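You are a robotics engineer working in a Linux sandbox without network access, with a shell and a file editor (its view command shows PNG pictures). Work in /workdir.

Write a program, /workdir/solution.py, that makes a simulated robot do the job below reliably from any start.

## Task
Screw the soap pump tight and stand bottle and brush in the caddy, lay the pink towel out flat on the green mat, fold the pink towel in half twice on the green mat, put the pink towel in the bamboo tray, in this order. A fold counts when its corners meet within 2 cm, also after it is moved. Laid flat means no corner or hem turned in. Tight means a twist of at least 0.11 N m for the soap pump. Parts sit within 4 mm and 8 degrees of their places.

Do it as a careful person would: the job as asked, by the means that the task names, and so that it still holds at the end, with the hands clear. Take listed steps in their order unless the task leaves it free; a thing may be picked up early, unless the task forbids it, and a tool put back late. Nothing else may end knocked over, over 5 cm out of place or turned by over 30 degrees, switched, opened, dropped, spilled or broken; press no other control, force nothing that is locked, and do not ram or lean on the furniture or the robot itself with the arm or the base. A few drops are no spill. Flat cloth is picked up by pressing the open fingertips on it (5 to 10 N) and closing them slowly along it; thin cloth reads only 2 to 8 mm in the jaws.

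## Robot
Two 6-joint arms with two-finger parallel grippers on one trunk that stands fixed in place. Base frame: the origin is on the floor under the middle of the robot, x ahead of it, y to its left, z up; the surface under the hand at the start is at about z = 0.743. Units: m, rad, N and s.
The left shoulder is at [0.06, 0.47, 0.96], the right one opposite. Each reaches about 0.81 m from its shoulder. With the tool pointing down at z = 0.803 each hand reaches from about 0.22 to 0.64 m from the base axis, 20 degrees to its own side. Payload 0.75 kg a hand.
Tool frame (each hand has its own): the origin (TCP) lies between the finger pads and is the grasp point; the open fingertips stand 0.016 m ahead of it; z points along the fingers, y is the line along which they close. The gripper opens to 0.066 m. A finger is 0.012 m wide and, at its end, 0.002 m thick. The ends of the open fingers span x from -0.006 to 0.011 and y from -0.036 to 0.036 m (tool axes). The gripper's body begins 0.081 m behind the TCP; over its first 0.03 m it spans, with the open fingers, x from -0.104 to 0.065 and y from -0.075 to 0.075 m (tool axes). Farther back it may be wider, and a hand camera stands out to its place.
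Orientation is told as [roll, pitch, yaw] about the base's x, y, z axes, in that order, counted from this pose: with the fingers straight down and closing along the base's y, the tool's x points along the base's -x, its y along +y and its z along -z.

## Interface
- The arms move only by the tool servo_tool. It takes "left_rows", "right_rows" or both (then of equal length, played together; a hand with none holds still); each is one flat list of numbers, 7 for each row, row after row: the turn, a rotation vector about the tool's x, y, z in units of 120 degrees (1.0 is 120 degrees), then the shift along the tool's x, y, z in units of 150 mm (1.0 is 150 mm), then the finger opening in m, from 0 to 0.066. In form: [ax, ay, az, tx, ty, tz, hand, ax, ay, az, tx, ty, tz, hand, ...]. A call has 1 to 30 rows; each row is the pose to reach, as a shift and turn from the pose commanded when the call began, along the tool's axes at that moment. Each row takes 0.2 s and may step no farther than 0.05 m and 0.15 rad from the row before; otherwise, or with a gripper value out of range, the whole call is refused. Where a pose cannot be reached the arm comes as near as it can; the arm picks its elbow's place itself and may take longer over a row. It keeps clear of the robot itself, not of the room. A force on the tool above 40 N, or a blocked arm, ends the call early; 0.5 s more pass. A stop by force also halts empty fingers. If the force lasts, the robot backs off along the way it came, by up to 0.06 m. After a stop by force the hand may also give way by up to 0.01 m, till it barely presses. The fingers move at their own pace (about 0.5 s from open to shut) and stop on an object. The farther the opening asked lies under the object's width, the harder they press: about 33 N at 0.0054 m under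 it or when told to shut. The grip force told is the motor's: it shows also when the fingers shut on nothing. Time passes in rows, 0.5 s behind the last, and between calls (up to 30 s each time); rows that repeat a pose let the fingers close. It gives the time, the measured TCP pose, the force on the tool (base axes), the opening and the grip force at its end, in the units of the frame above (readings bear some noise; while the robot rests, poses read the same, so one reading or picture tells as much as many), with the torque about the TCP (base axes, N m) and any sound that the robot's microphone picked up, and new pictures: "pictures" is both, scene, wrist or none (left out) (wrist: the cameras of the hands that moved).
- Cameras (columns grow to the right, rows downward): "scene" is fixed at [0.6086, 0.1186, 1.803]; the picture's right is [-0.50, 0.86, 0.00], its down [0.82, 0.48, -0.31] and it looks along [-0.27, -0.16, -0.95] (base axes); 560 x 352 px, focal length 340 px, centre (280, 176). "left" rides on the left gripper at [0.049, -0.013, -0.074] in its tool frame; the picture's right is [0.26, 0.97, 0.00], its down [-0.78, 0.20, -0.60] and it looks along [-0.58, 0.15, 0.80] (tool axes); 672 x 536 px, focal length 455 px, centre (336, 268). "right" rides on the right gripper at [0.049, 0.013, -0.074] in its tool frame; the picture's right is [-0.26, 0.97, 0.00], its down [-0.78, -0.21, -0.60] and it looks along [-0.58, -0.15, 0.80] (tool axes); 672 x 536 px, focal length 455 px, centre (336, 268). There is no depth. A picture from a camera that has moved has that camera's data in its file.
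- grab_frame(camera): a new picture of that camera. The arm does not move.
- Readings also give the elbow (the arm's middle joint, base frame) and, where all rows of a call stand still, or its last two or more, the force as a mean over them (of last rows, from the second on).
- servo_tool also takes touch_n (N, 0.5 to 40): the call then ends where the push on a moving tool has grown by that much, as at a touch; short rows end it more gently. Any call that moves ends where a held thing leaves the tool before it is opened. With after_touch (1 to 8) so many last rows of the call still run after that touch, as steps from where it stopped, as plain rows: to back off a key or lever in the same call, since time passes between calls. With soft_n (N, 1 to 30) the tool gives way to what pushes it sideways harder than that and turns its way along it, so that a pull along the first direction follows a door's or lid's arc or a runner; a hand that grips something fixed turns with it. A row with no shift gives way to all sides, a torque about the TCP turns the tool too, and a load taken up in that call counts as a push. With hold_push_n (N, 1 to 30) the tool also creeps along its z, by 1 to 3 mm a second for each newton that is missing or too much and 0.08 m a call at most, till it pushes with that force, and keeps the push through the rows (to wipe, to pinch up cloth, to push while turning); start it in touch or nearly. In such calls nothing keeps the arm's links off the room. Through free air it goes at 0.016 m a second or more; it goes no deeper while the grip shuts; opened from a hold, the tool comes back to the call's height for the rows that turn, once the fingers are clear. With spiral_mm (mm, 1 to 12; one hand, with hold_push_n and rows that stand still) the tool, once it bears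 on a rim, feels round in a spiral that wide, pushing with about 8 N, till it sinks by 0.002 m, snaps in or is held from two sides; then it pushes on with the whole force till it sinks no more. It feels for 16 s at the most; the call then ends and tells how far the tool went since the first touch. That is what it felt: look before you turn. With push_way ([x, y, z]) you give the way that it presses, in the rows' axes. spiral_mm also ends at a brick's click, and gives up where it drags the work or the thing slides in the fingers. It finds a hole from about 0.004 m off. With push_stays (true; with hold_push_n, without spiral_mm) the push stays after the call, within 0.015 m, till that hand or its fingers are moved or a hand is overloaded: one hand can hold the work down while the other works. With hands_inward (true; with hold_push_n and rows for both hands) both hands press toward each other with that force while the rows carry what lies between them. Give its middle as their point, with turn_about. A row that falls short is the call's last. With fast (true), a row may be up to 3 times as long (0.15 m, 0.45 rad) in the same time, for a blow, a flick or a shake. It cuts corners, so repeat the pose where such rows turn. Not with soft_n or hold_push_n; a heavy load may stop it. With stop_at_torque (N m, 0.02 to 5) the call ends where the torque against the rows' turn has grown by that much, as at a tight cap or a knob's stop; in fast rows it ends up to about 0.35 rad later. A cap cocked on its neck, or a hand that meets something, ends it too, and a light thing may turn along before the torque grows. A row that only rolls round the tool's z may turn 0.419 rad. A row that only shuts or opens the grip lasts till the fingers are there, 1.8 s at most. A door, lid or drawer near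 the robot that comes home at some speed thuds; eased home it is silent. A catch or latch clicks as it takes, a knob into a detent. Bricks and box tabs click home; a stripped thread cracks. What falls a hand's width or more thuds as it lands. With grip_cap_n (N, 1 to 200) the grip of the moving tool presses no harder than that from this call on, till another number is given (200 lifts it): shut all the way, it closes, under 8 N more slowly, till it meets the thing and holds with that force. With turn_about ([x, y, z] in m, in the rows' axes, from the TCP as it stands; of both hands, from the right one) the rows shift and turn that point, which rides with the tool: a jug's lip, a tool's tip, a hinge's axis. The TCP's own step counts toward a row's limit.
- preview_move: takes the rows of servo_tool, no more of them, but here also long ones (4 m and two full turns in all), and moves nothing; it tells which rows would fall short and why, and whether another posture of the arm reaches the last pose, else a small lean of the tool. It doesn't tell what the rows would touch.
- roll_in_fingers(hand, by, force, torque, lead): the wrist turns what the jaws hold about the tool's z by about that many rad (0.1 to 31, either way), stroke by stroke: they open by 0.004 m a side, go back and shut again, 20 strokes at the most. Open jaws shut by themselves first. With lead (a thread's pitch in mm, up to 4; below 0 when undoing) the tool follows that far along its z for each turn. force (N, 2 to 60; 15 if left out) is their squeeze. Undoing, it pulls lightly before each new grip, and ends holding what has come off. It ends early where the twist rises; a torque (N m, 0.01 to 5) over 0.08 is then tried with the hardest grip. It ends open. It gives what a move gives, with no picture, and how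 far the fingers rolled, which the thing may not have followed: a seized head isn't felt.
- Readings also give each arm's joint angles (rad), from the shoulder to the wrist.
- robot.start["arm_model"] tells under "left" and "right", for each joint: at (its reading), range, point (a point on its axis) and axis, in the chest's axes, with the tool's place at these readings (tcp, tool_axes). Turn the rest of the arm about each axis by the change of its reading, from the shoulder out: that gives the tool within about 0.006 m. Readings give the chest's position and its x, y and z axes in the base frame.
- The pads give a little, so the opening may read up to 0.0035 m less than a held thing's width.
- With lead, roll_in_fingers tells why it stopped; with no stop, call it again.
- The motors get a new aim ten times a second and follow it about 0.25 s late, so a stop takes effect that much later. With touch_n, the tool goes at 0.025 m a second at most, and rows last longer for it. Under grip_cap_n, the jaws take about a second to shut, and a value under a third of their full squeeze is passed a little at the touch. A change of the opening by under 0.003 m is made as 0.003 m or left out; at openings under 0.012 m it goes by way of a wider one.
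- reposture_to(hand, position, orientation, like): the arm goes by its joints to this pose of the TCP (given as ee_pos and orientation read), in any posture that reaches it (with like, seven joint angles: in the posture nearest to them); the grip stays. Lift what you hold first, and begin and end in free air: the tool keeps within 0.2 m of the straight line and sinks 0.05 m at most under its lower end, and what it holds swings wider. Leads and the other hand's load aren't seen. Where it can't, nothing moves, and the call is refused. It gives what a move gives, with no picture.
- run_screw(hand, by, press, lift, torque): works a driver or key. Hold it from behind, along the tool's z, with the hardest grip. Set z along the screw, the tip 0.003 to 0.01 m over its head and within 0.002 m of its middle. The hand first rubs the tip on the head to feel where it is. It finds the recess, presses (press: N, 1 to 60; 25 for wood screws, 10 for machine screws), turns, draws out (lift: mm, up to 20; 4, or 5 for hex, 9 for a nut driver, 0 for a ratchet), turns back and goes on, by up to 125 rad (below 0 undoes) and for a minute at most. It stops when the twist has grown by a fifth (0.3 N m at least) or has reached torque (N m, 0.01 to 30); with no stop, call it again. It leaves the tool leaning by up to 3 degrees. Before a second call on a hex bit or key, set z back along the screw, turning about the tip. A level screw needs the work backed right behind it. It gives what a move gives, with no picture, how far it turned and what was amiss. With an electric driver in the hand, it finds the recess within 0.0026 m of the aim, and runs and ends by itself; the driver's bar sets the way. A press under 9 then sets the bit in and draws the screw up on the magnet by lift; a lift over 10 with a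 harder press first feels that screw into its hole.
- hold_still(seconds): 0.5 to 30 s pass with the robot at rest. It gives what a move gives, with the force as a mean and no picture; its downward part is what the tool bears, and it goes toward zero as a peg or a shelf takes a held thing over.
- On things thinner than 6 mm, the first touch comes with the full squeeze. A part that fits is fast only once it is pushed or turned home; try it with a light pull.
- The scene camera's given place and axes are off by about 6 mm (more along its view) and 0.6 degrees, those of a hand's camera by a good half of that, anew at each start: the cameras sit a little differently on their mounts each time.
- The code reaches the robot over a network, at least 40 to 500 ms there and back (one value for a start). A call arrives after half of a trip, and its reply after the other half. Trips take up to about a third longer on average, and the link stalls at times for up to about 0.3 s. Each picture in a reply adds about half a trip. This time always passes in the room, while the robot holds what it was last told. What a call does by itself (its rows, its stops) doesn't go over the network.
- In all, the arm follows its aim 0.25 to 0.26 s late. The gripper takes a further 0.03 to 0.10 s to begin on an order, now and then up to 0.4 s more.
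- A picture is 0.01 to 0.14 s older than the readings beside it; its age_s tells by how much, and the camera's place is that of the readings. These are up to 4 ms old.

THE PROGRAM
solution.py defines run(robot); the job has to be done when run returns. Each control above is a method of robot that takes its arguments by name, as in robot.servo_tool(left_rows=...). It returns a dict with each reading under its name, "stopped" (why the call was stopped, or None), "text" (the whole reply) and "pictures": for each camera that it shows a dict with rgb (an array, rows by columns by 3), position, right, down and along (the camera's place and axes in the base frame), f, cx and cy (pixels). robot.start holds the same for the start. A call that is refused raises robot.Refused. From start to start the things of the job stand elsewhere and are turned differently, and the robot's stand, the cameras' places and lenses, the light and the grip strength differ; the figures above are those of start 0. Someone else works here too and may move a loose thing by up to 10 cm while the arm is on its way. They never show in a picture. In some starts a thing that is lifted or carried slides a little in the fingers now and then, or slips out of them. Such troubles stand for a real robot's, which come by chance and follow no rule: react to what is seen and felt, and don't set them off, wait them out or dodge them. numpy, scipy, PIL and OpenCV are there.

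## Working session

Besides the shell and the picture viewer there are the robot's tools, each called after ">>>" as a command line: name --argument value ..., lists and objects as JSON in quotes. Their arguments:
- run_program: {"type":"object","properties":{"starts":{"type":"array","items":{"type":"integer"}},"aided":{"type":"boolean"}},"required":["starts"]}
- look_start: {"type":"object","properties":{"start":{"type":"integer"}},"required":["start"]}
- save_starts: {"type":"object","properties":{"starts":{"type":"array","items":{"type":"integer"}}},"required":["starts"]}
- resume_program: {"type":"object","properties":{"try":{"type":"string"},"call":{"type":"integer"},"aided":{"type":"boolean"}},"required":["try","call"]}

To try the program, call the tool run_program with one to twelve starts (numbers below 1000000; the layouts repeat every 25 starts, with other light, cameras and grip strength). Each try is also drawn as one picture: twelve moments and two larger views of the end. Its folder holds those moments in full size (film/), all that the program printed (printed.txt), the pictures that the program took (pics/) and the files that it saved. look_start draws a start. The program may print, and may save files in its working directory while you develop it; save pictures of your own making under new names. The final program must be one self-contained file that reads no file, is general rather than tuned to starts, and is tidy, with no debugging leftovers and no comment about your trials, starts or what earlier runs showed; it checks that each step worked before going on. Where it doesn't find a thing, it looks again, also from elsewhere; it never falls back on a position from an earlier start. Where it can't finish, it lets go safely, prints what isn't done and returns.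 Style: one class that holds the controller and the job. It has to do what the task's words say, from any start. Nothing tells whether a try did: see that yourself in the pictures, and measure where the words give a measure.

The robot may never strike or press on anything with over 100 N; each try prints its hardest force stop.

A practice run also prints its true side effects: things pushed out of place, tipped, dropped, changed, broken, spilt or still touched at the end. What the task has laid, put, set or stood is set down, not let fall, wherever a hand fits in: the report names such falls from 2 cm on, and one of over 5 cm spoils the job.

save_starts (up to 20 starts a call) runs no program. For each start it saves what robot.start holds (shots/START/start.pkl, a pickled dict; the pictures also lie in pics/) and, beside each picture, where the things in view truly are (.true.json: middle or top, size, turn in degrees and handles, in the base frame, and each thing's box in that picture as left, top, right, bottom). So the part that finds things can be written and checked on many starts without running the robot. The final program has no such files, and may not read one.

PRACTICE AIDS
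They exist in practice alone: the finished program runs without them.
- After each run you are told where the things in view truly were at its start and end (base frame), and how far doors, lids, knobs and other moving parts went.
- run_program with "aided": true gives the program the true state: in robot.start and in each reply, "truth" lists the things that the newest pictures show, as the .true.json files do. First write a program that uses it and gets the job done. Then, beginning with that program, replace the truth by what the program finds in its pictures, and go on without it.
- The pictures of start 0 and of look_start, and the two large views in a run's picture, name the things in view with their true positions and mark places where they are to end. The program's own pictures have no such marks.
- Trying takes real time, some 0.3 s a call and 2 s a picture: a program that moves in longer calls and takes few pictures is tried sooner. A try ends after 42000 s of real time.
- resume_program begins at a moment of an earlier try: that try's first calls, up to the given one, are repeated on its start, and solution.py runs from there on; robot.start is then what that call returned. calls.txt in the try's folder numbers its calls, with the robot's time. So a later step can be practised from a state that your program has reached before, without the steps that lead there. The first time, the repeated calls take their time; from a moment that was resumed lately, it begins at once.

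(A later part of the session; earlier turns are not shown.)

```bash
cd /workdir/dev; cat src/p_towel.py; cat devbase.py; cat build.sh; cat exp/tw3.py
```

```text
    # ------------------------------------------------------------ holding cloth

    def fingertip(self, hand):
        position, axes = self.goal(hand)
        return position + axes @ FINGERTIP

    def spin(self, hand):
        """How far the hand is rolled against the plane of its arm."""
        arm = self.arm[hand]
        return -arm.goal[5] * arm.links.sense[5] - arm.goal[3] * arm.links.sense[3] * np.cos(arm.goal[4])

    def easy_axes(self, hand, tip, spin):
        """The most upright tool that reaches a point with its fingertips."""
        out = self.outward(hand, tip)
        for lean in np.radians(np.arange(0, 120, 4)):
            axes = tool_axes(out + spin, lean, out)
            if self.within_reach(hand, tip - axes @ FINGERTIP, axes):
                return axes
        raise Failure(f"the {hand} hand cannot reach {np.round(tip, 3)}")

    def pinch_axes(self, hand, tip, closing, freedom=0.0, roll=0.0):
        """A tool that closes about along a heading; roll lowers the finger that lies toward that heading."""
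        out, options = self.outward(hand, tip), []
        for lean in np.radians(np.arange(0, 53, 4)):
            for off in np.linspace(-freedom, freedom, 9 if freedom else 1):
                yaw = out + wrap(closing + off - np.pi / 2 - out, np.pi)
                axes = turn(roll * level(closing + off + np.pi / 2)) @ tool_axes(yaw, lean)
                if all(self.within_reach(hand, tip + rise * UP - axes @ FINGERTIP, axes) for rise in (0, 0.04)):
                    options.append((lean + 0.7 * abs(off), axes))
        if not options:
            raise Failure(f"the {hand} hand cannot reach {np.round(tip, 3)}")
        return min(options, key=lambda option: option[0])[1]

    def trace(self, tips, axes=None, step=0.03, **options):
        """Leads the fingertips of one or both hands through lists of points, in step with each other."""
        legs = {hand: [] for hand in tips}
        for hand, points in tips.items():
            joints, spin = self.arm[hand].goal, self.spin(hand)
            for k, point in enumerate(points):
                frame = axes[hand][k] if axes else self.easy_axes(hand, point, spin)
                leg = np.array([joints] + self.line(hand, point - frame @ FINGERTIP, frame, step / 3, joints))
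                legs[hand].append(leg)
                joints = leg[-1]
        counts = [max(1, round(max(len(leg) - 1 for leg in both) / 3)) for both in zip(*legs.values())]
        return self.follow({hand: [row for leg, count in zip(legs[hand], counts) for row in resampled(leg, count)]
                            for hand in tips}, **options)

    def hover(self, hand, tip, axes, height=0.11):
        """Looks at a point of the table from just above, with the fingers open."""
        for lower in np.arange(0, height, 0.01):
            position = tip + (height - lower) * (0.3 * axes[:, 0] - axes[:, 2]) - axes @ FINGERTIP
            if self.within_reach(hand, position, axes):
                break
        self.swing(hand, position, axes, OPEN)
        return self.look(hand)

    def slide_fingers(self, ends, opening, rows, **options):
        """Moves the fingers steadily to an opening while the fingertips' middle goes to a point."""
        paths, openings = {}, {}
        for hand, end in ends.items():
            axes, first = self.goal(hand)[1], self.arm[hand].goal
            last = self.line(hand, end - axes @ FINGERTIP)[-1]
            paths[hand] = list(resampled(np.array([first, last]), rows)) + [last] * 2
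            openings[hand] = np.r_[np.linspace(self.arm[hand].opening, opening, rows + 1)[1:], opening, opening]
        return self.follow(paths, openings, free=False, **options)

    def pinch(self, grips, span=0.054, layers=1):
        """Presses the open fingertips on the cloth and closes them along it.

        A grip is (middle of the open fingertips, where they are to meet, tool axes)."""
        axes = {hand: [grip[2]] * 2 for hand, grip in grips.items()}
        rise = {hand: (LAYER * layers - PRESS + 0.005 * abs(frame[2, 0])) * UP for hand, (_, _, frame) in grips.items()}
        self.trace({hand: [grip[0] + rise[hand] + 0.045 * UP, grip[0] + rise[hand] + 0.02 * UP]
                    for hand, grip in grips.items()}, axes, openings=dict.fromkeys(grips, span))
        for _ in range(3):
            self.trace({hand: [grip[0] + rise[hand]] for hand, grip in grips.items()}, axes, 0.008, free=False)
            errors = {hand: self.pose(hand)[0][2] - self.goal(hand)[0][2] - PRESS for hand in grips}
            self.say("press", mm(list(errors.values())))
            rise = {hand: rise[hand] + errors[hand] * UP for hand in grips}
            if min(errors.values()) > -0.0025:
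                break
        self.slide_fingers({hand: grip[1] + rise[hand] for hand, grip in grips.items()}, 0.0, 10)
        self.trace({hand: [self.fingertip(hand) + 0.03 * UP] for hand in grips}, axes, 0.015)
        self.say("width", [mm(self.width(hand)) for hand in grips])
        return all(self.holds_cloth(hand) for hand in grips)

    def edge_grip(self, hand, edge, outward, span=0.054, roll=0.1, freedom=0.0):
        """A grip in which one finger holds the cloth down while the other sweeps its edge up against it."""
        edge = at_height(edge, MAT_Z)
        axes = self.pinch_axes(hand, edge, heading(outward), freedom, roll)
        across = axes[:, 1] * np.sign(axes[:, 1] @ outward)
        outer = edge + 0.006 * unit(at_height(across, 0))
        return outer - span / 2 * across - LAYER * UP, at_height(outer - span * across, MAT_Z) - 0.002 * UP, axes

    def holds_cloth(self, hand):
        return self.width(hand) > 0.001

    def watch(self, hand, target, distance, slant=0.4, bearing=None):
        """A picture of a target from a hand's camera, taken as steeply as the arm allows."""
        camera = self.arm[hand].camera
        bearing = self.outward(hand, target) if bearing is None else bearing
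        for slant in np.arange(slant, 1.7, 0.05):
            ahead, axes = tool_axes(bearing, slant)[:, 2], tool_axes(bearing, slant - 0.62)
            axes = turn(turn_between(axes @ camera.axes[:, 2], ahead)) @ axes
            position = target - distance * ahead - axes @ camera.position
            if self.within_reach(hand, position, axes):
                break
        self.swing(hand, position, axes, OPEN)
        return self.look(hand)

    def on_mat(self, x, y, z=0.0):
        return at_height(self.mat, MAT_Z) + about_z(self.mat[2]) @ [x, y, z]

    # ------------------------------------------------------------ spreading the towel

    def grab_heap(self):
        """Takes the towel anywhere. Returns the hand that holds it."""
        middle = GRID[cloth_map([self.look("scene")], MAT_Z + 0.02)[0]].mean(0) + MAT_Z * UP
        hand = "left" if middle[1] > 0.05 else "right"
        for attempt in range(3):
            cloth = cloth_map([self.watch(hand, middle, 0.42)], MAT_Z + 0.015)[0]
            depth = cv2.distanceTransform(cloth.astype(np.uint8), cv2.DIST_L2, 5) * CELL
            points = GRID[depth > min(0.03 + 0.015 * attempt, 0.8 * depth.max())]
            point = at_height(points[np.argmin(norm(points - self.on_mat(0, 0)))], MAT_Z)
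            axes = self.pinch_axes(hand, point, self.outward(hand, point) + np.pi / 2, 0.4)
            if self.pinch({hand: (point, point, axes)}, layers=2):
                return hand
        raise Failure("the towel could not be picked up")

    def hanging_length(self, hand, watcher):
        """Lifts the towel clear by one hand; the other's camera measures how far it hangs down."""
        side = SIDE[hand]
        top = np.array([0.35, 0.07 * side, 1.39])
        self.trace({hand: [(self.fingertip(hand) + top) / 2, top]}, step=0.045)
        view = self.watch(watcher, top - 0.4 * UP, 0.42, 1.42, 1.3 * side)
        parts = blobs(pink_mask(view), 500)
        if not parts or not self.holds_cloth(hand):
            raise Failure("the towel slipped from the fingers")
        ray, ahead = rays(view, outline(parts[0])), unit(at_height(top - view.position, 0))
        points = view.position + ray * ((top - view.position) @ ahead / (ray @ ahead))[:, None]
        return top[2] - points[:, 2].min()

    def take_lowest_corner(self, hand, taker, length):
        """Trails the hanging towel's lowest corner on the mat, where the other hand pinches it."""
        side = SIDE[hand]
        first = np.array([0.37, -0.03 * side, MAT_Z + length + 0.015])
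        self.trace({hand: [first, first + [0, 0.25 * side, -0.19]]}, step=0.035)
        spot = at_height(first + [0, 0.04 * side, 0], MAT_Z)
        for _ in range(3):
            view = self.watch(taker, spot, 0.33, 0.6, 1.3 * side)
            tip, inward = cloth_tip(cloth_map([view], MAT_Z + 0.005)[0], -side * level(np.pi / 2))
            self.say("corner", taker, mm(tip), inward)
            if self.variant % 2:
                point = at_height(tip + 0.025 * inward, MAT_Z)
                grip = point, point, self.pinch_axes(taker, point, heading(inward) + np.pi / 2, 0.6)
            else:
                grip = self.edge_grip(taker, tip + 0.005 * inward, -inward, freedom=0.3)
            if self.pinch({taker: grip}):
                return
        raise Failure("the towel's corner could not be picked up")

    def take_diagonal(self):
        """Passes the towel from hand to hand until they hold opposite corners."""
        hand = self.grab_heap()
        for turn_number in range(5):
            other = HANDS[hand == "left"]
            length = self.hanging_length(hand, other)
            self.say("length", length); self.tw()
            self.take_lowest_corner(hand, other, length)
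            if turn_number and length > 0.45:
                return
            self.trace({other: [np.array([0.37, 0.05 * SIDE[other], 1.05])]}, step=0.045)
            self.set_fingers(hand, OPEN)
            hand = other
        raise Failure("the towel's corners were not found")

    def lay_out(self, span, drop, x, y):
        """Lifts the towel taut between both hands and lays it down, ending with the hands at x, about y."""
        def point(hand, ahead, height, share=0.5):
            return self.on_mat(ahead, y + SIDE[hand] * span * share, height)

        start = x - drop - 0.03
        self.trace({hand: [point(hand, start + 0.1, drop + 0.06, 0.4), point(hand, start + 0.07, drop + 0.08),
                           point(hand, start + 0.02, drop + 0.02)] for hand in HANDS}, step=0.04)
        self.tw()
        self.trace({hand: [point(hand, x - 0.03, 0.035), point(hand, x, 0.018)] for hand in HANDS}, step=0.03)
        self.tw()

    def take_long_edge(self):
        """From opposite corners, the left hand changes to the corner that shares a long edge with the right's."""
        self.lay_out(norm(TOWEL) - (0.05 if self.variant % 2 else 0.075), 0.235, 0.12, -0.05)
        self.set_fingers("left", OPEN)
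        self.trace({"left": [self.fingertip("left") + 0.15 * UP]}, step=0.045)
        spot = self.on_mat(-0.1, 0.03)
        for _ in range(3):
            view = self.watch("left", spot, 0.33)
            tip, inward = cloth_tip(cloth_map([view], MAT_Z + 0.005)[0], level(np.radians(160)))
            self.say("flap", mm(tip), inward)
            if self.pinch({"left": self.edge_grip("left", tip + 0.005 * inward, -inward)}):
                return
        raise Failure("the towel's corner could not be picked up")
# ======================= development only =======================
import pickle, time, os, sys
np.set_printoptions(precision=4,suppress=True,linewidth=170)
def mm(v): return np.round(np.asarray(v)*1000,1)
class Dev(Job):
    def __init__(self,robot):
        self.resumed=robot.start['time_s']>0.5
        self.t0=time.time(); self.lags=[]; self.views=[]; self.verbose=False
        if self.resumed:
            s0=pickle.load(open('/workdir/shots/0/start.pkl','rb')); real=robot.start
            robot.start={**s0,**real,'pictures':s0['pictures'],'arm_model':s0['arm_model']}
        super().__init__(robot)
        try: self.variant=int(os.getcwd().split('start')[-1])
        except Exception: self.variant=0
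        self.key='%.4f_%.4f_%.1f'%(robot.start['left_ee_pos'][0],robot.start['right_ee_pos'][1],robot.start['pictures'].get('scene',{}).get('f',0))
        self.truths={t['name']:t for t in robot.start.get('truth',[])}
    def say(self,*a): print('[%5.1f r%4.0f]'%(self.reading['time_s'],time.time()-self.t0),*a,flush=True)
    def truth(self,name,cam='scene'):
        if cam: self.look(cam)
        return self.truths.get(name)
    def look(self,name):
        v=super().look(name)
        for t in self.reading.get('truth',[]): self.truths[t['name']]=t
        d={k:w for k,w in vars(v).items() if k!='rgb'}; d['t']=self.reading['time_s']; d['truth']=self.reading.get('truth'); d['n']=len(self.views)
        d['pose']={h:self.pose(h) for h in HANDS}; d['white']=self.white.get(name); d['mat']=self.mat; d['width']={h:self.width(h) for h in HANDS}
        os.makedirs('v',exist_ok=True); cv2.imwrite('v/%03d_%s.png'%(d['n'],name),v.rgb[...,::-1]); self.views.append(d); v.n=d['n']
        pickle.dump(self.views,open('views.pkl','wb')); return v
    def follow(self,paths,openings=None,free=True,**o):
        before={h:self.read_joints(h) for h in paths}
        s=super().follow(paths,openings,free,**o)
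        for h in paths:
            a=self.arm[h]
            if not s and not o and free: self.lags.append((h,before[h],self.read_joints(h),a.command.copy(),a.way.copy(),np.array(paths[h][-2] if len(paths[h])>1 else before[h])-paths[h][-1]))
            if self.verbose or s: self.say(h,len(paths[h]),'at',mm(self.pose(h)[0]),'err',mm(self.pose(h)[0]-forward(a.links,paths[h][-1])[0]),'F',self.reading[h+'_contact_force'],'w',mm(self.width(h)),(s or '')[:200])
        return s
    def state(self,name):
        pickle.dump({k:v for k,v in vars(self).items() if k not in('variant','robot','reading','t0','views','lags','resumed')},open(name+'.pkl','wb')); self.say('state',name,'time',self.reading['time_s'])
    def restore(self,path): vars(self).update(pickle.load(open('/workdir/runs/'+path+'.pkl','rb')))
    def adopt(self,path,sync=HANDS):
        self.restore(path)
        for h in HANDS:
            a=self.arm[h]; q=self.read_joints(h); a.goal=self.joints(h); a.command=q-sag_and_friction(a.links,q)[0]; a.way=np.zeros(6); a.bias*=0
            a.opening=self.width(h) if self.width(h)>.02 else 0.
            if h in sync: self.resync(h)
    def quick(self):
        f='/workdir/dev/cal/'+self.key+'.pkl'
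        if os.path.exists(f):
            c=pickle.load(open(f,'rb')); self.mat,self.scene_error,self.white=c[:3]
            for h in HANDS:
                self.resync(h); self.arm[h].offset,self.arm[h].camera=c[3][h]; self.arm[h].goal=self.arm[h].goal+self.arm[h].offset
            self.follow({h:self.line(h,at_height(self.goal(h)[0],1.05)) for h in HANDS}); self.park(*HANDS)
        else:
            self.calibrate()
            pickle.dump((self.mat,self.scene_error,self.white,{h:(self.arm[h].offset,self.arm[h].camera) for h in HANDS}),open('cal_'+self.key+'.pkl','wb'))
        self.say('mat',self.mat,'scene',mm(self.scene_error),*[(mm(self.arm[h].offset),mm(self.arm[h].camera.position)) for h in HANDS])
    def tw(self):
        t=self.truth('pink towel')
        if t: self.say('TOWEL',np.int32(mm(t['own_corners'])).tolist(),t['lies_open'],t['top_z'],'tips',[np.int32(mm(self.pose(h)[0]+self.pose(h)[1]@FINGERTIP)).tolist() for h in HANDS],[float(mm(self.width(h))) for h in HANDS])
        return t
    def done(self): pickle.dump(self.lags,open('lags.pkl','wb'))
#!/bin/bash
# build.sh [experiment]  -> solution.py
cd /workdir/dev
for f in /workdir/runs/*/cal_*.pkl; do [ -f "$f" ] && cp -n "$f" cal/$(basename $f | sed 's/^cal_//'); done
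cat src/[a-y]_*.py > lib.py
if [ -n "$1" ]; then cat lib.py devbase.py exp/$1.py > ../solution.py; else cat lib.py src/z_run.py > ../solution.py; fi
python3 -m py_compile ../solution.py && echo built $1 $(date)
X,Y=level(0),level(np.pi/2)
def corners(j):
    c=np.array(j.tw()['own_corners']); c[:,2]=MAT_Z; m=c.mean(0)
    return {(sx,h):c[np.argmax((c-m)@[sx*1.5,SIDE[h],0])] for sx in(-1,1) for h in HANDS}
def let_go(j,shift,opening=.05):
    j.slide_fingers({h:j.fingertip(h)+d for h,d in shift.items()},opening,4)
    j.trace({h:[j.fingertip(h)+.12*UP] for h in shift},{h:[j.goal(h)[1]] for h in shift} if all(j.within_reach(h,j.goal(h)[0]+.12*UP,j.goal(h)[1]) for h in shift) else None,step=.04)
def flat(j):
    j.take_diagonal(); j.take_long_edge()
    j.lay_out(TOWEL[1]-.06,.26,.14-.03,-.02); j.look('left'); j.look('right')
    let_go(j,{h:.02*unit(X+SIDE[h]*Y) for h in HANDS})
    j.tw(); j.look('left'); j.look('right'); j.state('flat')
def fold1(j,kind):
    c=corners(j); grips={}; outs={}; ends={}
    for h in HANDS:
        s=SIDE[h]
        if kind==0: out=s*Y; e=c[1,h]-.012*X
        if kind==1: out=X; e=c[1,h]-.015*s*Y
        if kind==2: out=unit(X+s*Y); e=c[1,h]-.005*out
        grips[h]=j.edge_grip(h,e,out); d=grips[h][1]-c[1,h]
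        ends[h]=at_height(c[-1,h]+[abs(d[0])+[.02,.005,.01][kind],d[1],0],MAT_Z); outs[h]=.02*out*[-1,1,1]
    j.say('fold1',kind,j.pinch(grips))
    p={h:j.fingertip(h) for h in HANDS}; H=(p['left']-ends['left'])[0]/2
    j.trace({h:[p[h]+(ends[h]-p[h])*.25+.07*UP,at_height((p[h]+ends[h])/2,MAT_Z+H+.01),ends[h]+.04*X+.06*UP] for h in HANDS},{h:[grips[h][2],grips[h][2],j.pinch_axes(h,ends[h],heading(grips[h][2][:,1]))] for h in HANDS},step=.025)
    j.look('left'); j.look('right'); j.tw()
    j.trace({h:[ends[h]+.026*UP] for h in HANDS},{h:[j.goal(h)[1]] for h in HANDS},step=.02); j.tw(); j.look('left'); j.look('right')
    let_go(j,outs); j.tw(); j.look('left'); j.look('right'); j.state('fold1')
def fold2(j,roll):
    c=np.array(j.tw()['own_corners']); c=c[np.argsort(c[:,1])]; h='right'
    e=c[:2].mean(0)+.06*X; e[1]=c[:2,1].min(); j.park('left')
    g=j.edge_grip(h,e,-Y,roll=roll); j.hover(h,g[1],g[2]); j.say('fold2',roll,j.pinch({h:g})); j.look(h)
    p=j.fingertip(h); R=j.pinch_axes(h,p,-np.pi/2)
    j.trace({h:[p+.1*UP,at_height(p,MAT_Z+.2)]},{h:[g[2],R]},step=.025); j.watch('left',j.on_mat(-.07,0),.4,.8,-1.4)
    c=np.array(j.tw()['own_corners']); c=c[np.argsort(c[:,2])]; t=at_height(c[:2].mean(0)+.06*X-.045*Y,MAT_Z+.04)
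    R=j.easy_axes(h,t,-j.outward(h,t))
    j.trace({h:[t-.05*Y+.07*UP,t]},{h:[R]*2},step=.025); j.tw(); j.look('left')
    let_go(j,{h:.02*Y}); j.look(h); j.park(h); j.tw(); j.look('left'); j.state('fold2')
def run(robot):
    j=Dev(robot); j.quick()
    try:
        flat(j); fold1(j,j.variant%3); fold2(j,[.2,.7][j.variant//3%2])
    except Failure as e: j.say('FAIL',e)
    j.done()
```

```bash
cd /workdir/runs; ls | head -80; for s in 3 5 9; do echo == $s; cat 013_start$s/printed.txt | cut -c1-220; done; ls 013_start3 013_start3/v
```

```text
002_start1
004_start0
005_start0
005_start1
006_start0
006_start1
007_start0
007_start1
008_start0
008_start1
008_start2
008_start3
008_start4
008_start5
009_start0
009_start1
009_start5
010_start0
010_start1
010_start2
010_start3
010_start4
010_start5
011_start0
012_start0
013_start0
013_start1
013_start10
013_start11
013_start2
013_start3
013_start4
013_start5
013_start6
013_start7
013_start8
013_start9
== 3
[  6.5 r  16] mat [ 0.4278 -0.0035 -0.0007] scene [-0.1 -1.6 -0.7 -3.8 -0.3 -1.5] (array([  7.3,  -5. ,   7. , -31. ,   7.8, -33.6]), array([ 47.9, -13.6, -72.6])) (array([ -7.4,  -5.4,   2.4,  30.2,   4.1, -12.7]), arra
[ 14.0 r  53] press [1.8]
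[ 18.0 r 106] width [np.float64(7.9)]
[ 26.0 r 195] length 0.4468414611533057
[ 26.0 r 198] TOWEL [[365, -112, 928], [438, -51, 1026], [367, -23, 1375], [426, -42, 1237]] 0.09 1.412 tips [[262, 239, 1019], [349, -68, 1392]] [66.0, 7.6]
[ 32.1 r 254] corner left [382.  -26.7   0. ] [-0.4948 -0.869  -0.    ]
[ 36.1 r 284] press [-1.8]
[ 45.4 r 388] width [np.float64(4.6)]
[ 54.2 r 464] length 0.5124989528379431
[ 54.2 r 466] TOWEL [[351, 99, 1401], [414, 94, 1164], [349, -24, 911], [388, 4, 1020]] 0.1 1.405 tips [[349, 70, 1398], [264, -241, 1023]] [4.5, 66.0]
[ 60.5 r 514] corner right [332. -64.   0.] [ 0.1957  0.9807 -0.    ]
[ 64.0 r 540] press [-0.8]
[ 68.2 r 580] width [np.float64(12.5)]
[ 71.4 r 607] TOWEL [[316, 189, 1020], [264, 15, 790], [298, -305, 1032], [292, -173, 792]] 0.2 1.032 tips [[303, 174, 994], [303, -280, 1007]] [4.4, 12.6]
[ 74.5 r 633] TOWEL [[553, 195, 793], [362, 24, 746], [535, -296, 792], [377, -161, 752]] 0.53 0.793 tips [[547, 178, 766], [548, -283, 763]] [4.5, 11.8]
[ 80.1 r 680] flap [358.7  20.7   0. ] [ 0.9313 -0.3642 -0.    ]
[ 84.1 r 711] press [0.8]
[ 88.3 r 762] width [np.float64(4.2)]
[ 91.9 r 800] TOWEL [[238, 191, 778], [266, 157, 1024], [263, -228, 1049], [241, -241, 792]] 0.16 1.049 tips [[263, 155, 1023], [267, -206, 1020]] [3.9, 12.3]
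[ 95.5 r 830] TOWEL [[278, 179, 746], [534, 157, 760], [525, -222, 786], [328, -252, 752]] 0.83 0.786 tips [[532, 155, 758], [535, -203, 757]] [3.9, 12.5]
[ 99.2 r 859] TOWEL [[278, 179, 746], [571, 176, 761], [604, -231, 746], [328, -253, 752]] 0.96 0.762 tips [[554, 179, 886], [553, -225, 883]] [50.0, 50.4]
[ 99.2 r 861] state flat time 99.2
[ 99.2 r 861] TOWEL [[278, 179, 746], [571, 176, 761], [604, -231, 746], [328, -253, 752]] 0.96 0.762 tips [[554, 179, 886], [553, -225, 883]] [50.0, 50.4]
[104.8 r 879] press [0.5 1.8]
[104.8 r 879] FAIL the left hand cannot reach [0.562 0.13  0.759]
== 5
[  6.8 r  18] mat [ 0.374  -0.004   0.0038] scene [-1.8  1.   3.9  4.3  2.1  5.7] (array([-32.8,  -8.1,   1.4,  70.1,  49. ,   2.3]), array([ 49.2, -15.3, -78.3])) (array([ -8.4,  -5. ,   2.8,  31.4,  21.2, -18.1]), arra
[ 14.3 r  55] press [3.6]
[ 18.3 r 114] width [np.float64(14.5)]
[ 26.9 r 216] length 0.40609136400224655
[ 26.9 r 219] TOWEL [[402, -113, 972], [432, -78, 1064], [375, -12, 1366], [394, -51, 1314]] 0.08 1.426 tips [[267, 234, 1017], [349, -71, 1398]] [66.0, 13.9]
[ 33.2 r 282] corner left [390. -42.   0.] [-0.4589 -0.8885 -0.    ]
[ 37.0 r 316] press [-0.]
[ 46.0 r 430] width [np.float64(6.4)]
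[ 55.2 r 502] length 0.5229195030774292
[ 55.2 r 504] TOWEL [[357, 102, 1389], [325, 78, 1144], [333, -13, 903], [431, 63, 1012]] 0.1 1.399 tips [[348, 73, 1392], [263, -233, 1018]] [6.4, 66.0]
[ 61.5 r 543] corner right [318.  -15.3   0. ] [ 0.6813  0.732  -0.    ]
[ 64.9 r 562] press [0.5]
[ 75.2 r 645] width [np.float64(6.2)]
[ 78.4 r 675] TOWEL [[264, 197, 1018], [228, 41, 779], [233, -302, 1018], [260, -160, 778]] 0.2 1.018 tips [[247, 180, 997], [253, -284, 1002]] [5.9, 5.9]
[ 81.9 r 709] TOWEL [[503, 197, 782], [287, 32, 746], [470, -291, 776], [304, -169, 747]] 0.58 0.782 tips [[493, 177, 760], [494, -283, 760]] [6.2, 4.6]
[ 87.4 r 769] flap [282.7  30.    0. ] [ 0.9887 -0.1497 -0.    ]
[ 91.0 r 811] press [2.5]
[ 92.1 r 822] left 12 at [302.7  22.7 763.8] err [-29.9   3.8   2.9] F [1.1, -4.5, 2.3] w 37.6 stopped in row 3 (left hand): the force on the tool passed its limit at 42 N (the readings are from after the stop); the comm
[ 93.1 r 832] width [np.float64(4.2)]
[ 96.7 r 867] TOWEL [[179, 193, 767], [221, 155, 1028], [198, -233, 1042], [228, -230, 776]] 0.21 1.042 tips [[216, 158, 1030], [213, -210, 1026]] [4.2, 4.6]
[100.1 r 905] TOWEL [[235, 188, 746], [490, 155, 766], [461, -220, 780], [273, -247, 747]] 0.83 0.79 tips [[483, 159, 767], [484, -207, 764]] [4.2, 4.6]
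[103.8 r 935] TOWEL [[235, 188, 746], [517, 151, 753], [567, -229, 746], [273, -247, 747]] 0.96 0.766 tips [[505, 170, 886], [502, -222, 881]] [50.6, 50.2]
[103.8 r 937] state flat time 103.8
[103.8 r 938] TOWEL [[235, 188, 746], [517, 151, 753], [567, -229, 746], [273, -247, 747]] 0.96 0.766 tips [[505, 170, 886], [502, -222, 881]] [50.6, 50.2]
[107.6 r 953] press [ 4.6 -0.9]
[111.6 r 988] width [np.float64(4.6), np.float64(4.8)]
[111.6 r 988] fold1 2 True
[114.0 r1011] TOWEL [[238, 184, 746], [349, 166, 796], [366, -210, 813], [285, -248, 747]] 0.5 0.827 tips [[323, 147, 811], [361, -205, 809]] [4.6, 5.3]
[116.2 r1027] TOWEL [[238, 184, 746], [311, 171, 769], [325, -209, 775], [285, -248, 747]] 0.47 0.79 tips [[282, 150, 773], [321, -204, 771]] [4.6, 4.0]
[119.6 r1053] TOWEL [[238, 184, 746], [318, 183, 767], [331, -236, 766], [285, -248, 747]] 0.48 0.773 tips [[267, 172, 881], [305, -232, 882]] [49.9, 49.9]
[119.6 r1055] state fold1 time 119.6
[119.6 r1055] TOWEL [[238, 184, 746], [318, 183, 767], [331, -236, 766], [285, -248, 747]] 0.48 0.773 tips [[267, 172, 881], [305, -232, 882]] [49.9, 49.9]
[128.7 r1072] press [2.9]
[130.6 r1078] right 12 at [ 375.9 -241.5  765.3] err [  4.4 -18.2   7.8] F [-0.6, -1.0, 3.6] w 21.1 stopped in row 7 (right hand): the force on the tool passed its limit at 42 N (the readings are from after the stop); th
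[131.6 r1085] width [np.float64(4.0)]
[131.6 r1085] fold2 0.7 True
[140.6 r1150] TOWEL [[243, 109, 746], [237, 106, 750], [328, -281, 882], [403, -263, 784]] 0.39 0.951 tips [[261, 214, 936], [372, -225, 948]] [66.0, 2.6]
[144.6 r1183] TOWEL [[243, 110, 746], [237, 106, 750], [242, 20, 746], [347, -103, 773]] 0.33 0.784 tips [[262, 213, 939], [303, 60, 781]] [66.0, 2.6]
[144.6 r1186] FAIL the right hand cannot reach [0.304 0.083 0.799]
== 9
[ 36.9 r 104] mat [ 0.3779 -0.0041  0.0081] scene [ 1.5 -0.6  5.7 -5.  -1.   4.5] (array([-10.9,  -2.5,  -1.6,  18.4,  29.6, -17.4]), array([ 49.2, -13.6, -78.1])) (array([ 29.9,   1.8,  -4.3, -69.6,  -4.8, -43.9]), arra
[ 47.1 r 153] press [3.1]
[ 51.7 r 232] width [np.float64(13.9)]
[ 61.6 r 368] length 0.41135330795472413
[ 61.6 r 378] TOWEL [[349, -83, 975], [414, -74, 1097], [355, 10, 1368], [413, -39, 1302]] 0.09 1.432 tips [[263, 232, 1020], [349, -70, 1391]] [66.0, 13.0]
[ 69.4 r 468] corner left [343.3 -41.3   0. ] [ 0.0592 -0.9982 -0.    ]
[ 74.4 r 520] press [-3.1]
[ 75.5 r 532] press [-0.7]
[ 82.3 r 611] width [np.float64(4.0)]
[ 92.2 r 699] length 0.4885914539756493
[ 92.2 r 703] TOWEL [[341, 99, 1389], [278, 40, 1167], [316, 3, 923], [399, 120, 1035]] 0.1 1.413 tips [[349, 70, 1393], [266, -229, 1018]] [4.0, 66.0]
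[ 99.5 r 750] corner right [333.3 -62.7   0. ] [ 0.4006  0.9163 -0.    ]
[103.8 r 777] press [-2.]
[110.5 r 834] width [np.float64(4.4)]
[113.8 r 867] TOWEL [[259, 192, 1025], [260, 43, 770], [245, -311, 1013], [278, -159, 772]] 0.24 1.025 tips [[256, 174, 999], [257, -288, 998]] [4.0, 4.4]
[117.4 r 902] TOWEL [[485, 195, 782], [279, 37, 746], [481, -302, 778], [305, -168, 749]] 0.57 0.782 tips [[486, 181, 756], [500, -282, 763]] [4.0, 4.4]
[124.2 r 968] flap [278.  34.   0.] [ 0.9845 -0.1752 -0.    ]
[128.9 r1007] press [3.2]
[133.4 r1053] width [np.float64(4.0)]
[137.3 r1086] TOWEL [[213, 208, 773], [214, 160, 1010], [215, -235, 1038], [213, -218, 775]] 0.18 1.038 tips [[216, 157, 1021], [221, -210, 1022]] [4.0, 4.4]
[141.3 r1111] TOWEL [[230, 199, 746], [478, 158, 753], [475, -230, 777], [275, -232, 749]] 0.84 0.781 tips [[482, 162, 762], [490, -207, 761]] [3.7, 4.4]
[146.8 r1151] TOWEL [[230, 198, 746], [527, 193, 751], [568, -211, 747], [276, -232, 749]] 0.95 0.764 tips [[503, 175, 889], [506, -221, 886]] [49.5, 50.2]
[146.8 r1155] state flat time 146.8
[146.8 r1157] TOWEL [[230, 198, 746], [527, 193, 751], [568, -211, 747], [276, -232, 749]] 0.95 0.764 tips [[503, 175, 889], [506, -221, 886]] [49.5, 50.2]
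[154.6 r1176] press [1.2 0.8]
[159.2 r1216] width [np.float64(4.4), np.float64(4.4)]
[159.2 r1216] fold1 0 True
[162.5 r1267] TOWEL [[232, 198, 746], [304, 152, 817], [351, -185, 805], [281, -236, 749]] 0.51 0.821 tips [[301, 150, 803], [346, -183, 800]] [4.4, 4.4]
[165.8 r1287] TOWEL [[232, 198, 746], [265, 152, 783], [314, -184, 774], [281, -236, 749]] 0.47 0.79 tips [[262, 150, 768], [308, -184, 769]] [4.4, 4.4]
[171.0 r1350] TOWEL [[232, 198, 746], [215, 174, 754], [245, -210, 752], [281, -236, 748]] 0.5 0.767 tips [[262, 169, 888], [310, -204, 888]] [49.7, 49.7]
[171.0 r1355] state fold1 time 171.0
[171.0 r1357] TOWEL [[232, 198, 746], [215, 174, 754], [245, -210, 752], [281, -236, 748]] 0.5 0.767 tips [[262, 169, 888], [310, -204, 888]] [49.7, 49.7]
[183.8 r1386] right 3 at [ 328. -231.  775.] err [1.5 1.  7. ] F [-0.5, -0.9, 4.4] w 53.5 stopped in row 3 (right hand): the force on the tool passed its limit at 40 N (the readings are from after the stop); the commande
[183.8 r1386] press [-5.]
[185.4 r1390] right 2 at [ 329.  -231.4  775. ] err [ 2.5  0.6 12. ] F [-0.2, -4.1, 8.1] w 53.0 stopped in row 2 (right hand): the force on the tool passed its limit at 45 N (the readings are from after the stop); the co
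[185.4 r1390] press [-5.]
[186.8 r1394] right 2 at [ 330.5 -231.   775.1] err [ 4.   1.  17.1] F [-0.6, -2.3, 7.2] w 53.2 stopped in row 2 (right hand): the force on the tool passed its limit at 53 N (the readings are from after the stop); the co
[186.8 r1394] press [-5.]
[191.9 r1448] width [np.float64(2.6)]
[191.9 r1448] fold2 0.7 True
[199.9 r1538] TOWEL [[242, 156, 746], [225, 128, 754], [250, -203, 936], [328, -257, 777]] 0.4 0.959 tips [[272, 215, 936], [327, -203, 951]] [65.8, 2.4]
[205.1 r1585] TOWEL [[242, 156, 746], [225, 128, 754], [217, 93, 760], [303, -88, 777]] 0.32 0.797 tips [[270, 215, 935], [288, 98, 787]] [65.8, 2.4]
[205.1 r1592] FAIL the right hand cannot reach [0.296 0.115 0.8  ]
013_start3:
calls.txt
film
film.png
flat.pkl
lags.pkl
pics
printed.txt
solution.py
v
views.pkl

013_start3/v:
000_scene.png
001_right.png
002_left.png
003_scene.png
004_left.png
005_right.png
006_scene.png
007_right.png
008_scene.png
009_scene.png
010_left.png
011_scene.png
012_scene.png
013_left.png
014_right.png
015_scene.png
016_left.png
017_right.png
018_scene.png
```

View /workdir/runs/013_start9/film.png

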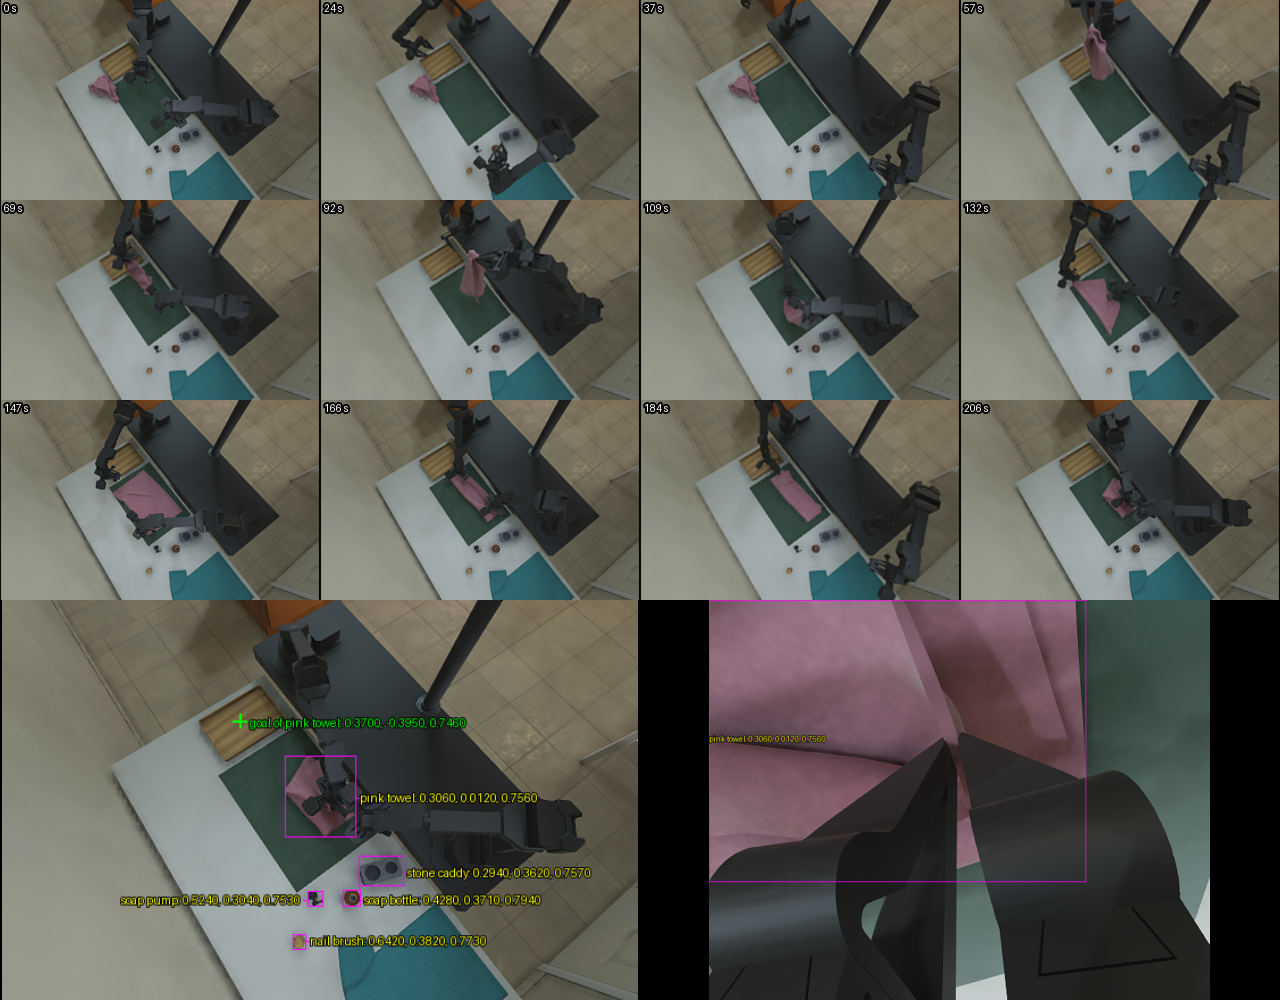

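```bash
cd /workdir; ls runs/013_start9/v; python3 dev/mont.py dev/m1.png 4 0.6 runs/013_start9/v/0{08,09,10,11,12,13,14,15,16,17,18,19,20,21,22,23}_*.png; cat dev/mont.py dev/pk.py dev/mock.py; cat /tmp/t.py
```

```text
000_left.png
001_right.png
002_left.png
003_right.png
004_left.png
005_right.png
006_left.png
007_right.png
008_left.png
009_right.png
010_scene.png
011_scene.png
012_right.png
013_left.png
014_scene.png
015_left.png
016_right.png
017_scene.png
018_right.png
019_scene.png
020_scene.png
021_left.png
022_scene.png
023_scene.png
024_left.png
025_right.png
026_scene.png
027_left.png
028_right.png
029_scene.png
030_left.png
031_right.png
032_scene.png
033_scene.png
034_left.png
035_right.png
036_scene.png
037_left.png
038_right.png
039_scene.png
040_right.png
041_right.png
042_left.png
043_scene.png
044_scene.png
045_left.png
import sys, cv2, numpy as np
def mont(files, out, cols, scale=1.0, crop=None):
    ims=[]
    for f in files:
        im=cv2.imread(f) if isinstance(f,str) else f
        if crop: im=im[crop[1]:crop[3],crop[0]:crop[2]]
        im=cv2.resize(im,None,fx=scale,fy=scale,interpolation=cv2.INTER_CUBIC if scale>1 else cv2.INTER_AREA)
        if isinstance(f,str): cv2.putText(im,'/'.join(f.split('/')[-3:]).replace('/pics','')[-34:],(3,12),0,0.4,(0,255,255),1)
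        ims.append(im)
    h=max(i.shape[0] for i in ims); w=max(i.shape[1] for i in ims)
    rows=(len(ims)+cols-1)//cols
    M=np.zeros((rows*h,cols*w,3),np.uint8)
    for k,i in enumerate(ims):
        M[k//cols*h:k//cols*h+i.shape[0],k%cols*w:k%cols*w+i.shape[1]]=i
    cv2.imwrite(out,M)
if __name__=='__main__':
    mont(sys.argv[4:],sys.argv[1],int(sys.argv[2]),float(sys.argv[3]))
import sys,pickle,cv2,numpy as np
sys.path.insert(0,'/workdir/dev')
from lib import *
def load(run):
    vs=pickle.load(open(f'/workdir/runs/{run}/views.pkl','rb')); out=[]
    for d in vs:
        v=SimpleNamespace(**d); v.rgb=cv2.imread(f'/workdir/runs/{run}/v/%03d_%s.png'%(v.n,v.name))[...,::-1].copy(); out.append(v)
    return out
def tile(ims,cols,scale=1.0,out='/workdir/dev/m1.png'):
    h=max(i.shape[0] for i in ims); w=max(i.shape[1] for i in ims); rows=-(-len(ims)//cols)
    M=np.zeros((rows*h,cols*w,3),np.uint8)
    for k,i in enumerate(ims): M[k//cols*h:k//cols*h+i.shape[0],k%cols*w:k%cols*w+i.shape[1]]=i
    cv2.imwrite(out,cv2.resize(M,None,fx=scale,fy=scale,interpolation=cv2.INTER_AREA)[...,::-1])
"""kinematic dry run: perfect arms, no pictures"""
import sys,pickle; sys.path.insert(0,'/workdir/dev')
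import lib; from lib import *
np.set_printoptions(precision=3,suppress=True,linewidth=170)
lib.mm=mm=lambda v: np.round(np.asarray(v)*1000,1)
class Mock(Job):
    def __init__(s,mat=(.38,-.005,0)):
        super().__init__(SimpleNamespace(start=pickle.load(open('/workdir/shots/0/start.pkl','rb')))); s.mat=np.array(mat); s.t=0; s.variant=0; s.loud=True
        for h in HANDS: s.arm[h].goal=PARK_POSTURE.copy(); s.arm[h].sure=True
        s.trail={h:[] for h in HANDS}
    def say(s,*a):
        if s.loud: print('[%.1f]'%s.t,*a)
    def tw(s): return {'own_corners':[s.on_mat(x,y-.02) for x in(-.14,.14) for y in (-.215,.215)]}
    def state(s,n): pass
    def joints(s,h): return s.arm[h].goal
    def pose(s,h): p,R=s.goal(h); return p+.005*UP,R
    def read_joints(s,h): return s.arm[h].goal
    def width(s,h): return max(s.arm[h].opening,.003)
    def play(s,tracks,**o): s.t+=.2*len(next(iter(tracks.values())))+.7
    def follow(s,paths,openings=None,free=True,**o):
        n=max(map(len,paths.values())); s.t+=.2*n+.7
        for h,p in paths.items():
            p=np.array([s.arm[h].goal]+list(p)); s.trail[h]+=list(p); s.arm[h].goal=p[-1]
            if openings and h in openings: s.arm[h].opening=float(np.ravel(openings[h])[-1])
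            P,R=s.goal(h); s.say(h,len(p)-1,'tip',mm(P+R@FINGERTIP),'lean %.0f'%np.degrees(np.arccos(-R[2,2])),'q',p[-1],'maxstep %.2f'%np.abs(np.diff(p,axis=0)).max())
    def look(s,name):
        s.t+=.4
        v=s.hand_view(name,s.joints(name)) if name!='scene' else SimpleNamespace(name=name)
        return v
import sys; sys.path.insert(0,'/workdir/dev')
from mock import *
exec(open('/workdir/dev/exp/tw3.py').read())
for k,mat in enumerate([(.38,-.005,0),(.43,.045,0),(.43,-.005,0),(.38,.045,0)]*2):
    j=Mock(mat); j.loud=k==1; j.variant=k
    heap=norm(GRID[...,:2]-[.68,-.23])<.08
    lib.cloth_map=lambda v,z:(heap,~heap)
    lib.pink_mask=lambda v:None; lib.blobs=lambda m,n:[1]; lib.outline=lambda m:np.array([[336,100.]])
    lib.cloth_tip=lambda c,d,n=None:(np.array([.37,0,0]),-d) if abs(d[1])>.9 else (j.on_mat(-.1,.03),level(-.2))
    flat(j); fold1(j,k%3)
    j.tw=lambda:{'own_corners':[j.on_mat(-.14,y) for y in (-.235,-.235,.195,.195)]}
    T=[[(-.235,0),(-.235,0),(.195,0),(.195,0)],[(.02,0),(.02,0),(-.2,.2),(-.2,.2)]]
    n=[0]
    def tw():
        n[0]+=1; return {'own_corners':[j.on_mat(-.14,y,z) for y,z in T[min(n[0]-1,1)]]}
    j.tw=tw; fold2(j,[.2,.7][k//3%2]); print(k,j.t)
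```

```bash
cd /workdir; python3 dev/mont.py dev/m1.png 4 0.55 runs/013_start9/v/0{13,15,16,18,21,24,25,27,28,30,31,34,35,37,38,40}_*.png; python3 - <<E
import json,glob
print(open(glob.glob('/workdir/shots/9/pics/*scene*.true.json')[0]).read()[:3000])
E
```

```text
{"time_s": 0.0, "things": [{"name": "stone caddy", "centre": [0.294, 0.362, 0.757], "size": [0.068, 0.136, 0.034], "yaw": -110.0, "tilt": 0, "foot_top_z": [0.74, 0.774], "box": [314, 225, 353, 251]}, {"name": "soap bottle", "centre": [0.428, 0.371, 0.794], "size": [0.05, 0.05, 0.108], "yaw": -100.0, "tilt": 0, "foot_top_z": [0.74, 0.848], "box": [300, 255, 315, 269]}, {"name": "nail brush", "centre": [0.642, 0.382, 0.773], "size": [0.038, 0.038, 0.066], "yaw": -155.0, "tilt": 0, "foot_top_z": [0.74, 0.806], "box": [256, 294, 267, 307]}, {"name": "soap pump", "centre": [0.524, 0.304, 0.753], "size": [0.032, 0.043, 0.043], "yaw": 122.0, "tilt": 103, "foot_top_z": [0.728, 0.779], "box": [269, 256, 282, 269]}, {"name": "pink towel", "centre": [0.593, -0.274, 0.765], "corners": [[0.523, -0.37, 0.75], [0.682, -0.363, 0.743], [0.585, -0.125, 0.743], [0.557, -0.133, 0.746]], "top_z": 0.812, "own_corners": [[0.622, -0.346, 0.743], [0.662, -0.252, 0.743], [0.585, -0.125, 0.743], [0.643, -0.32, 0.799]], "lies_open": 0.21, "box": [153, 130, 208, 183]}, {"name": "green mat", "top": [0.38, -0.005, 0.743], "size": [0.52, 0.37], "yaw": -90.0}, {"name": "towel tray", "top": [0.37, -0.395, 0.746], "size": [0.196, 0.276], "yaw": -90.0}, {"name": "bamboo tray", "centre": [0.37, -0.395, 0.751], "size": [0.21, 0.29, 0.022], "yaw": -90.0, "tilt": 0, "foot_top_z": [0.74, 0.762], "box": [173, 75, 241, 142]}]}
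```

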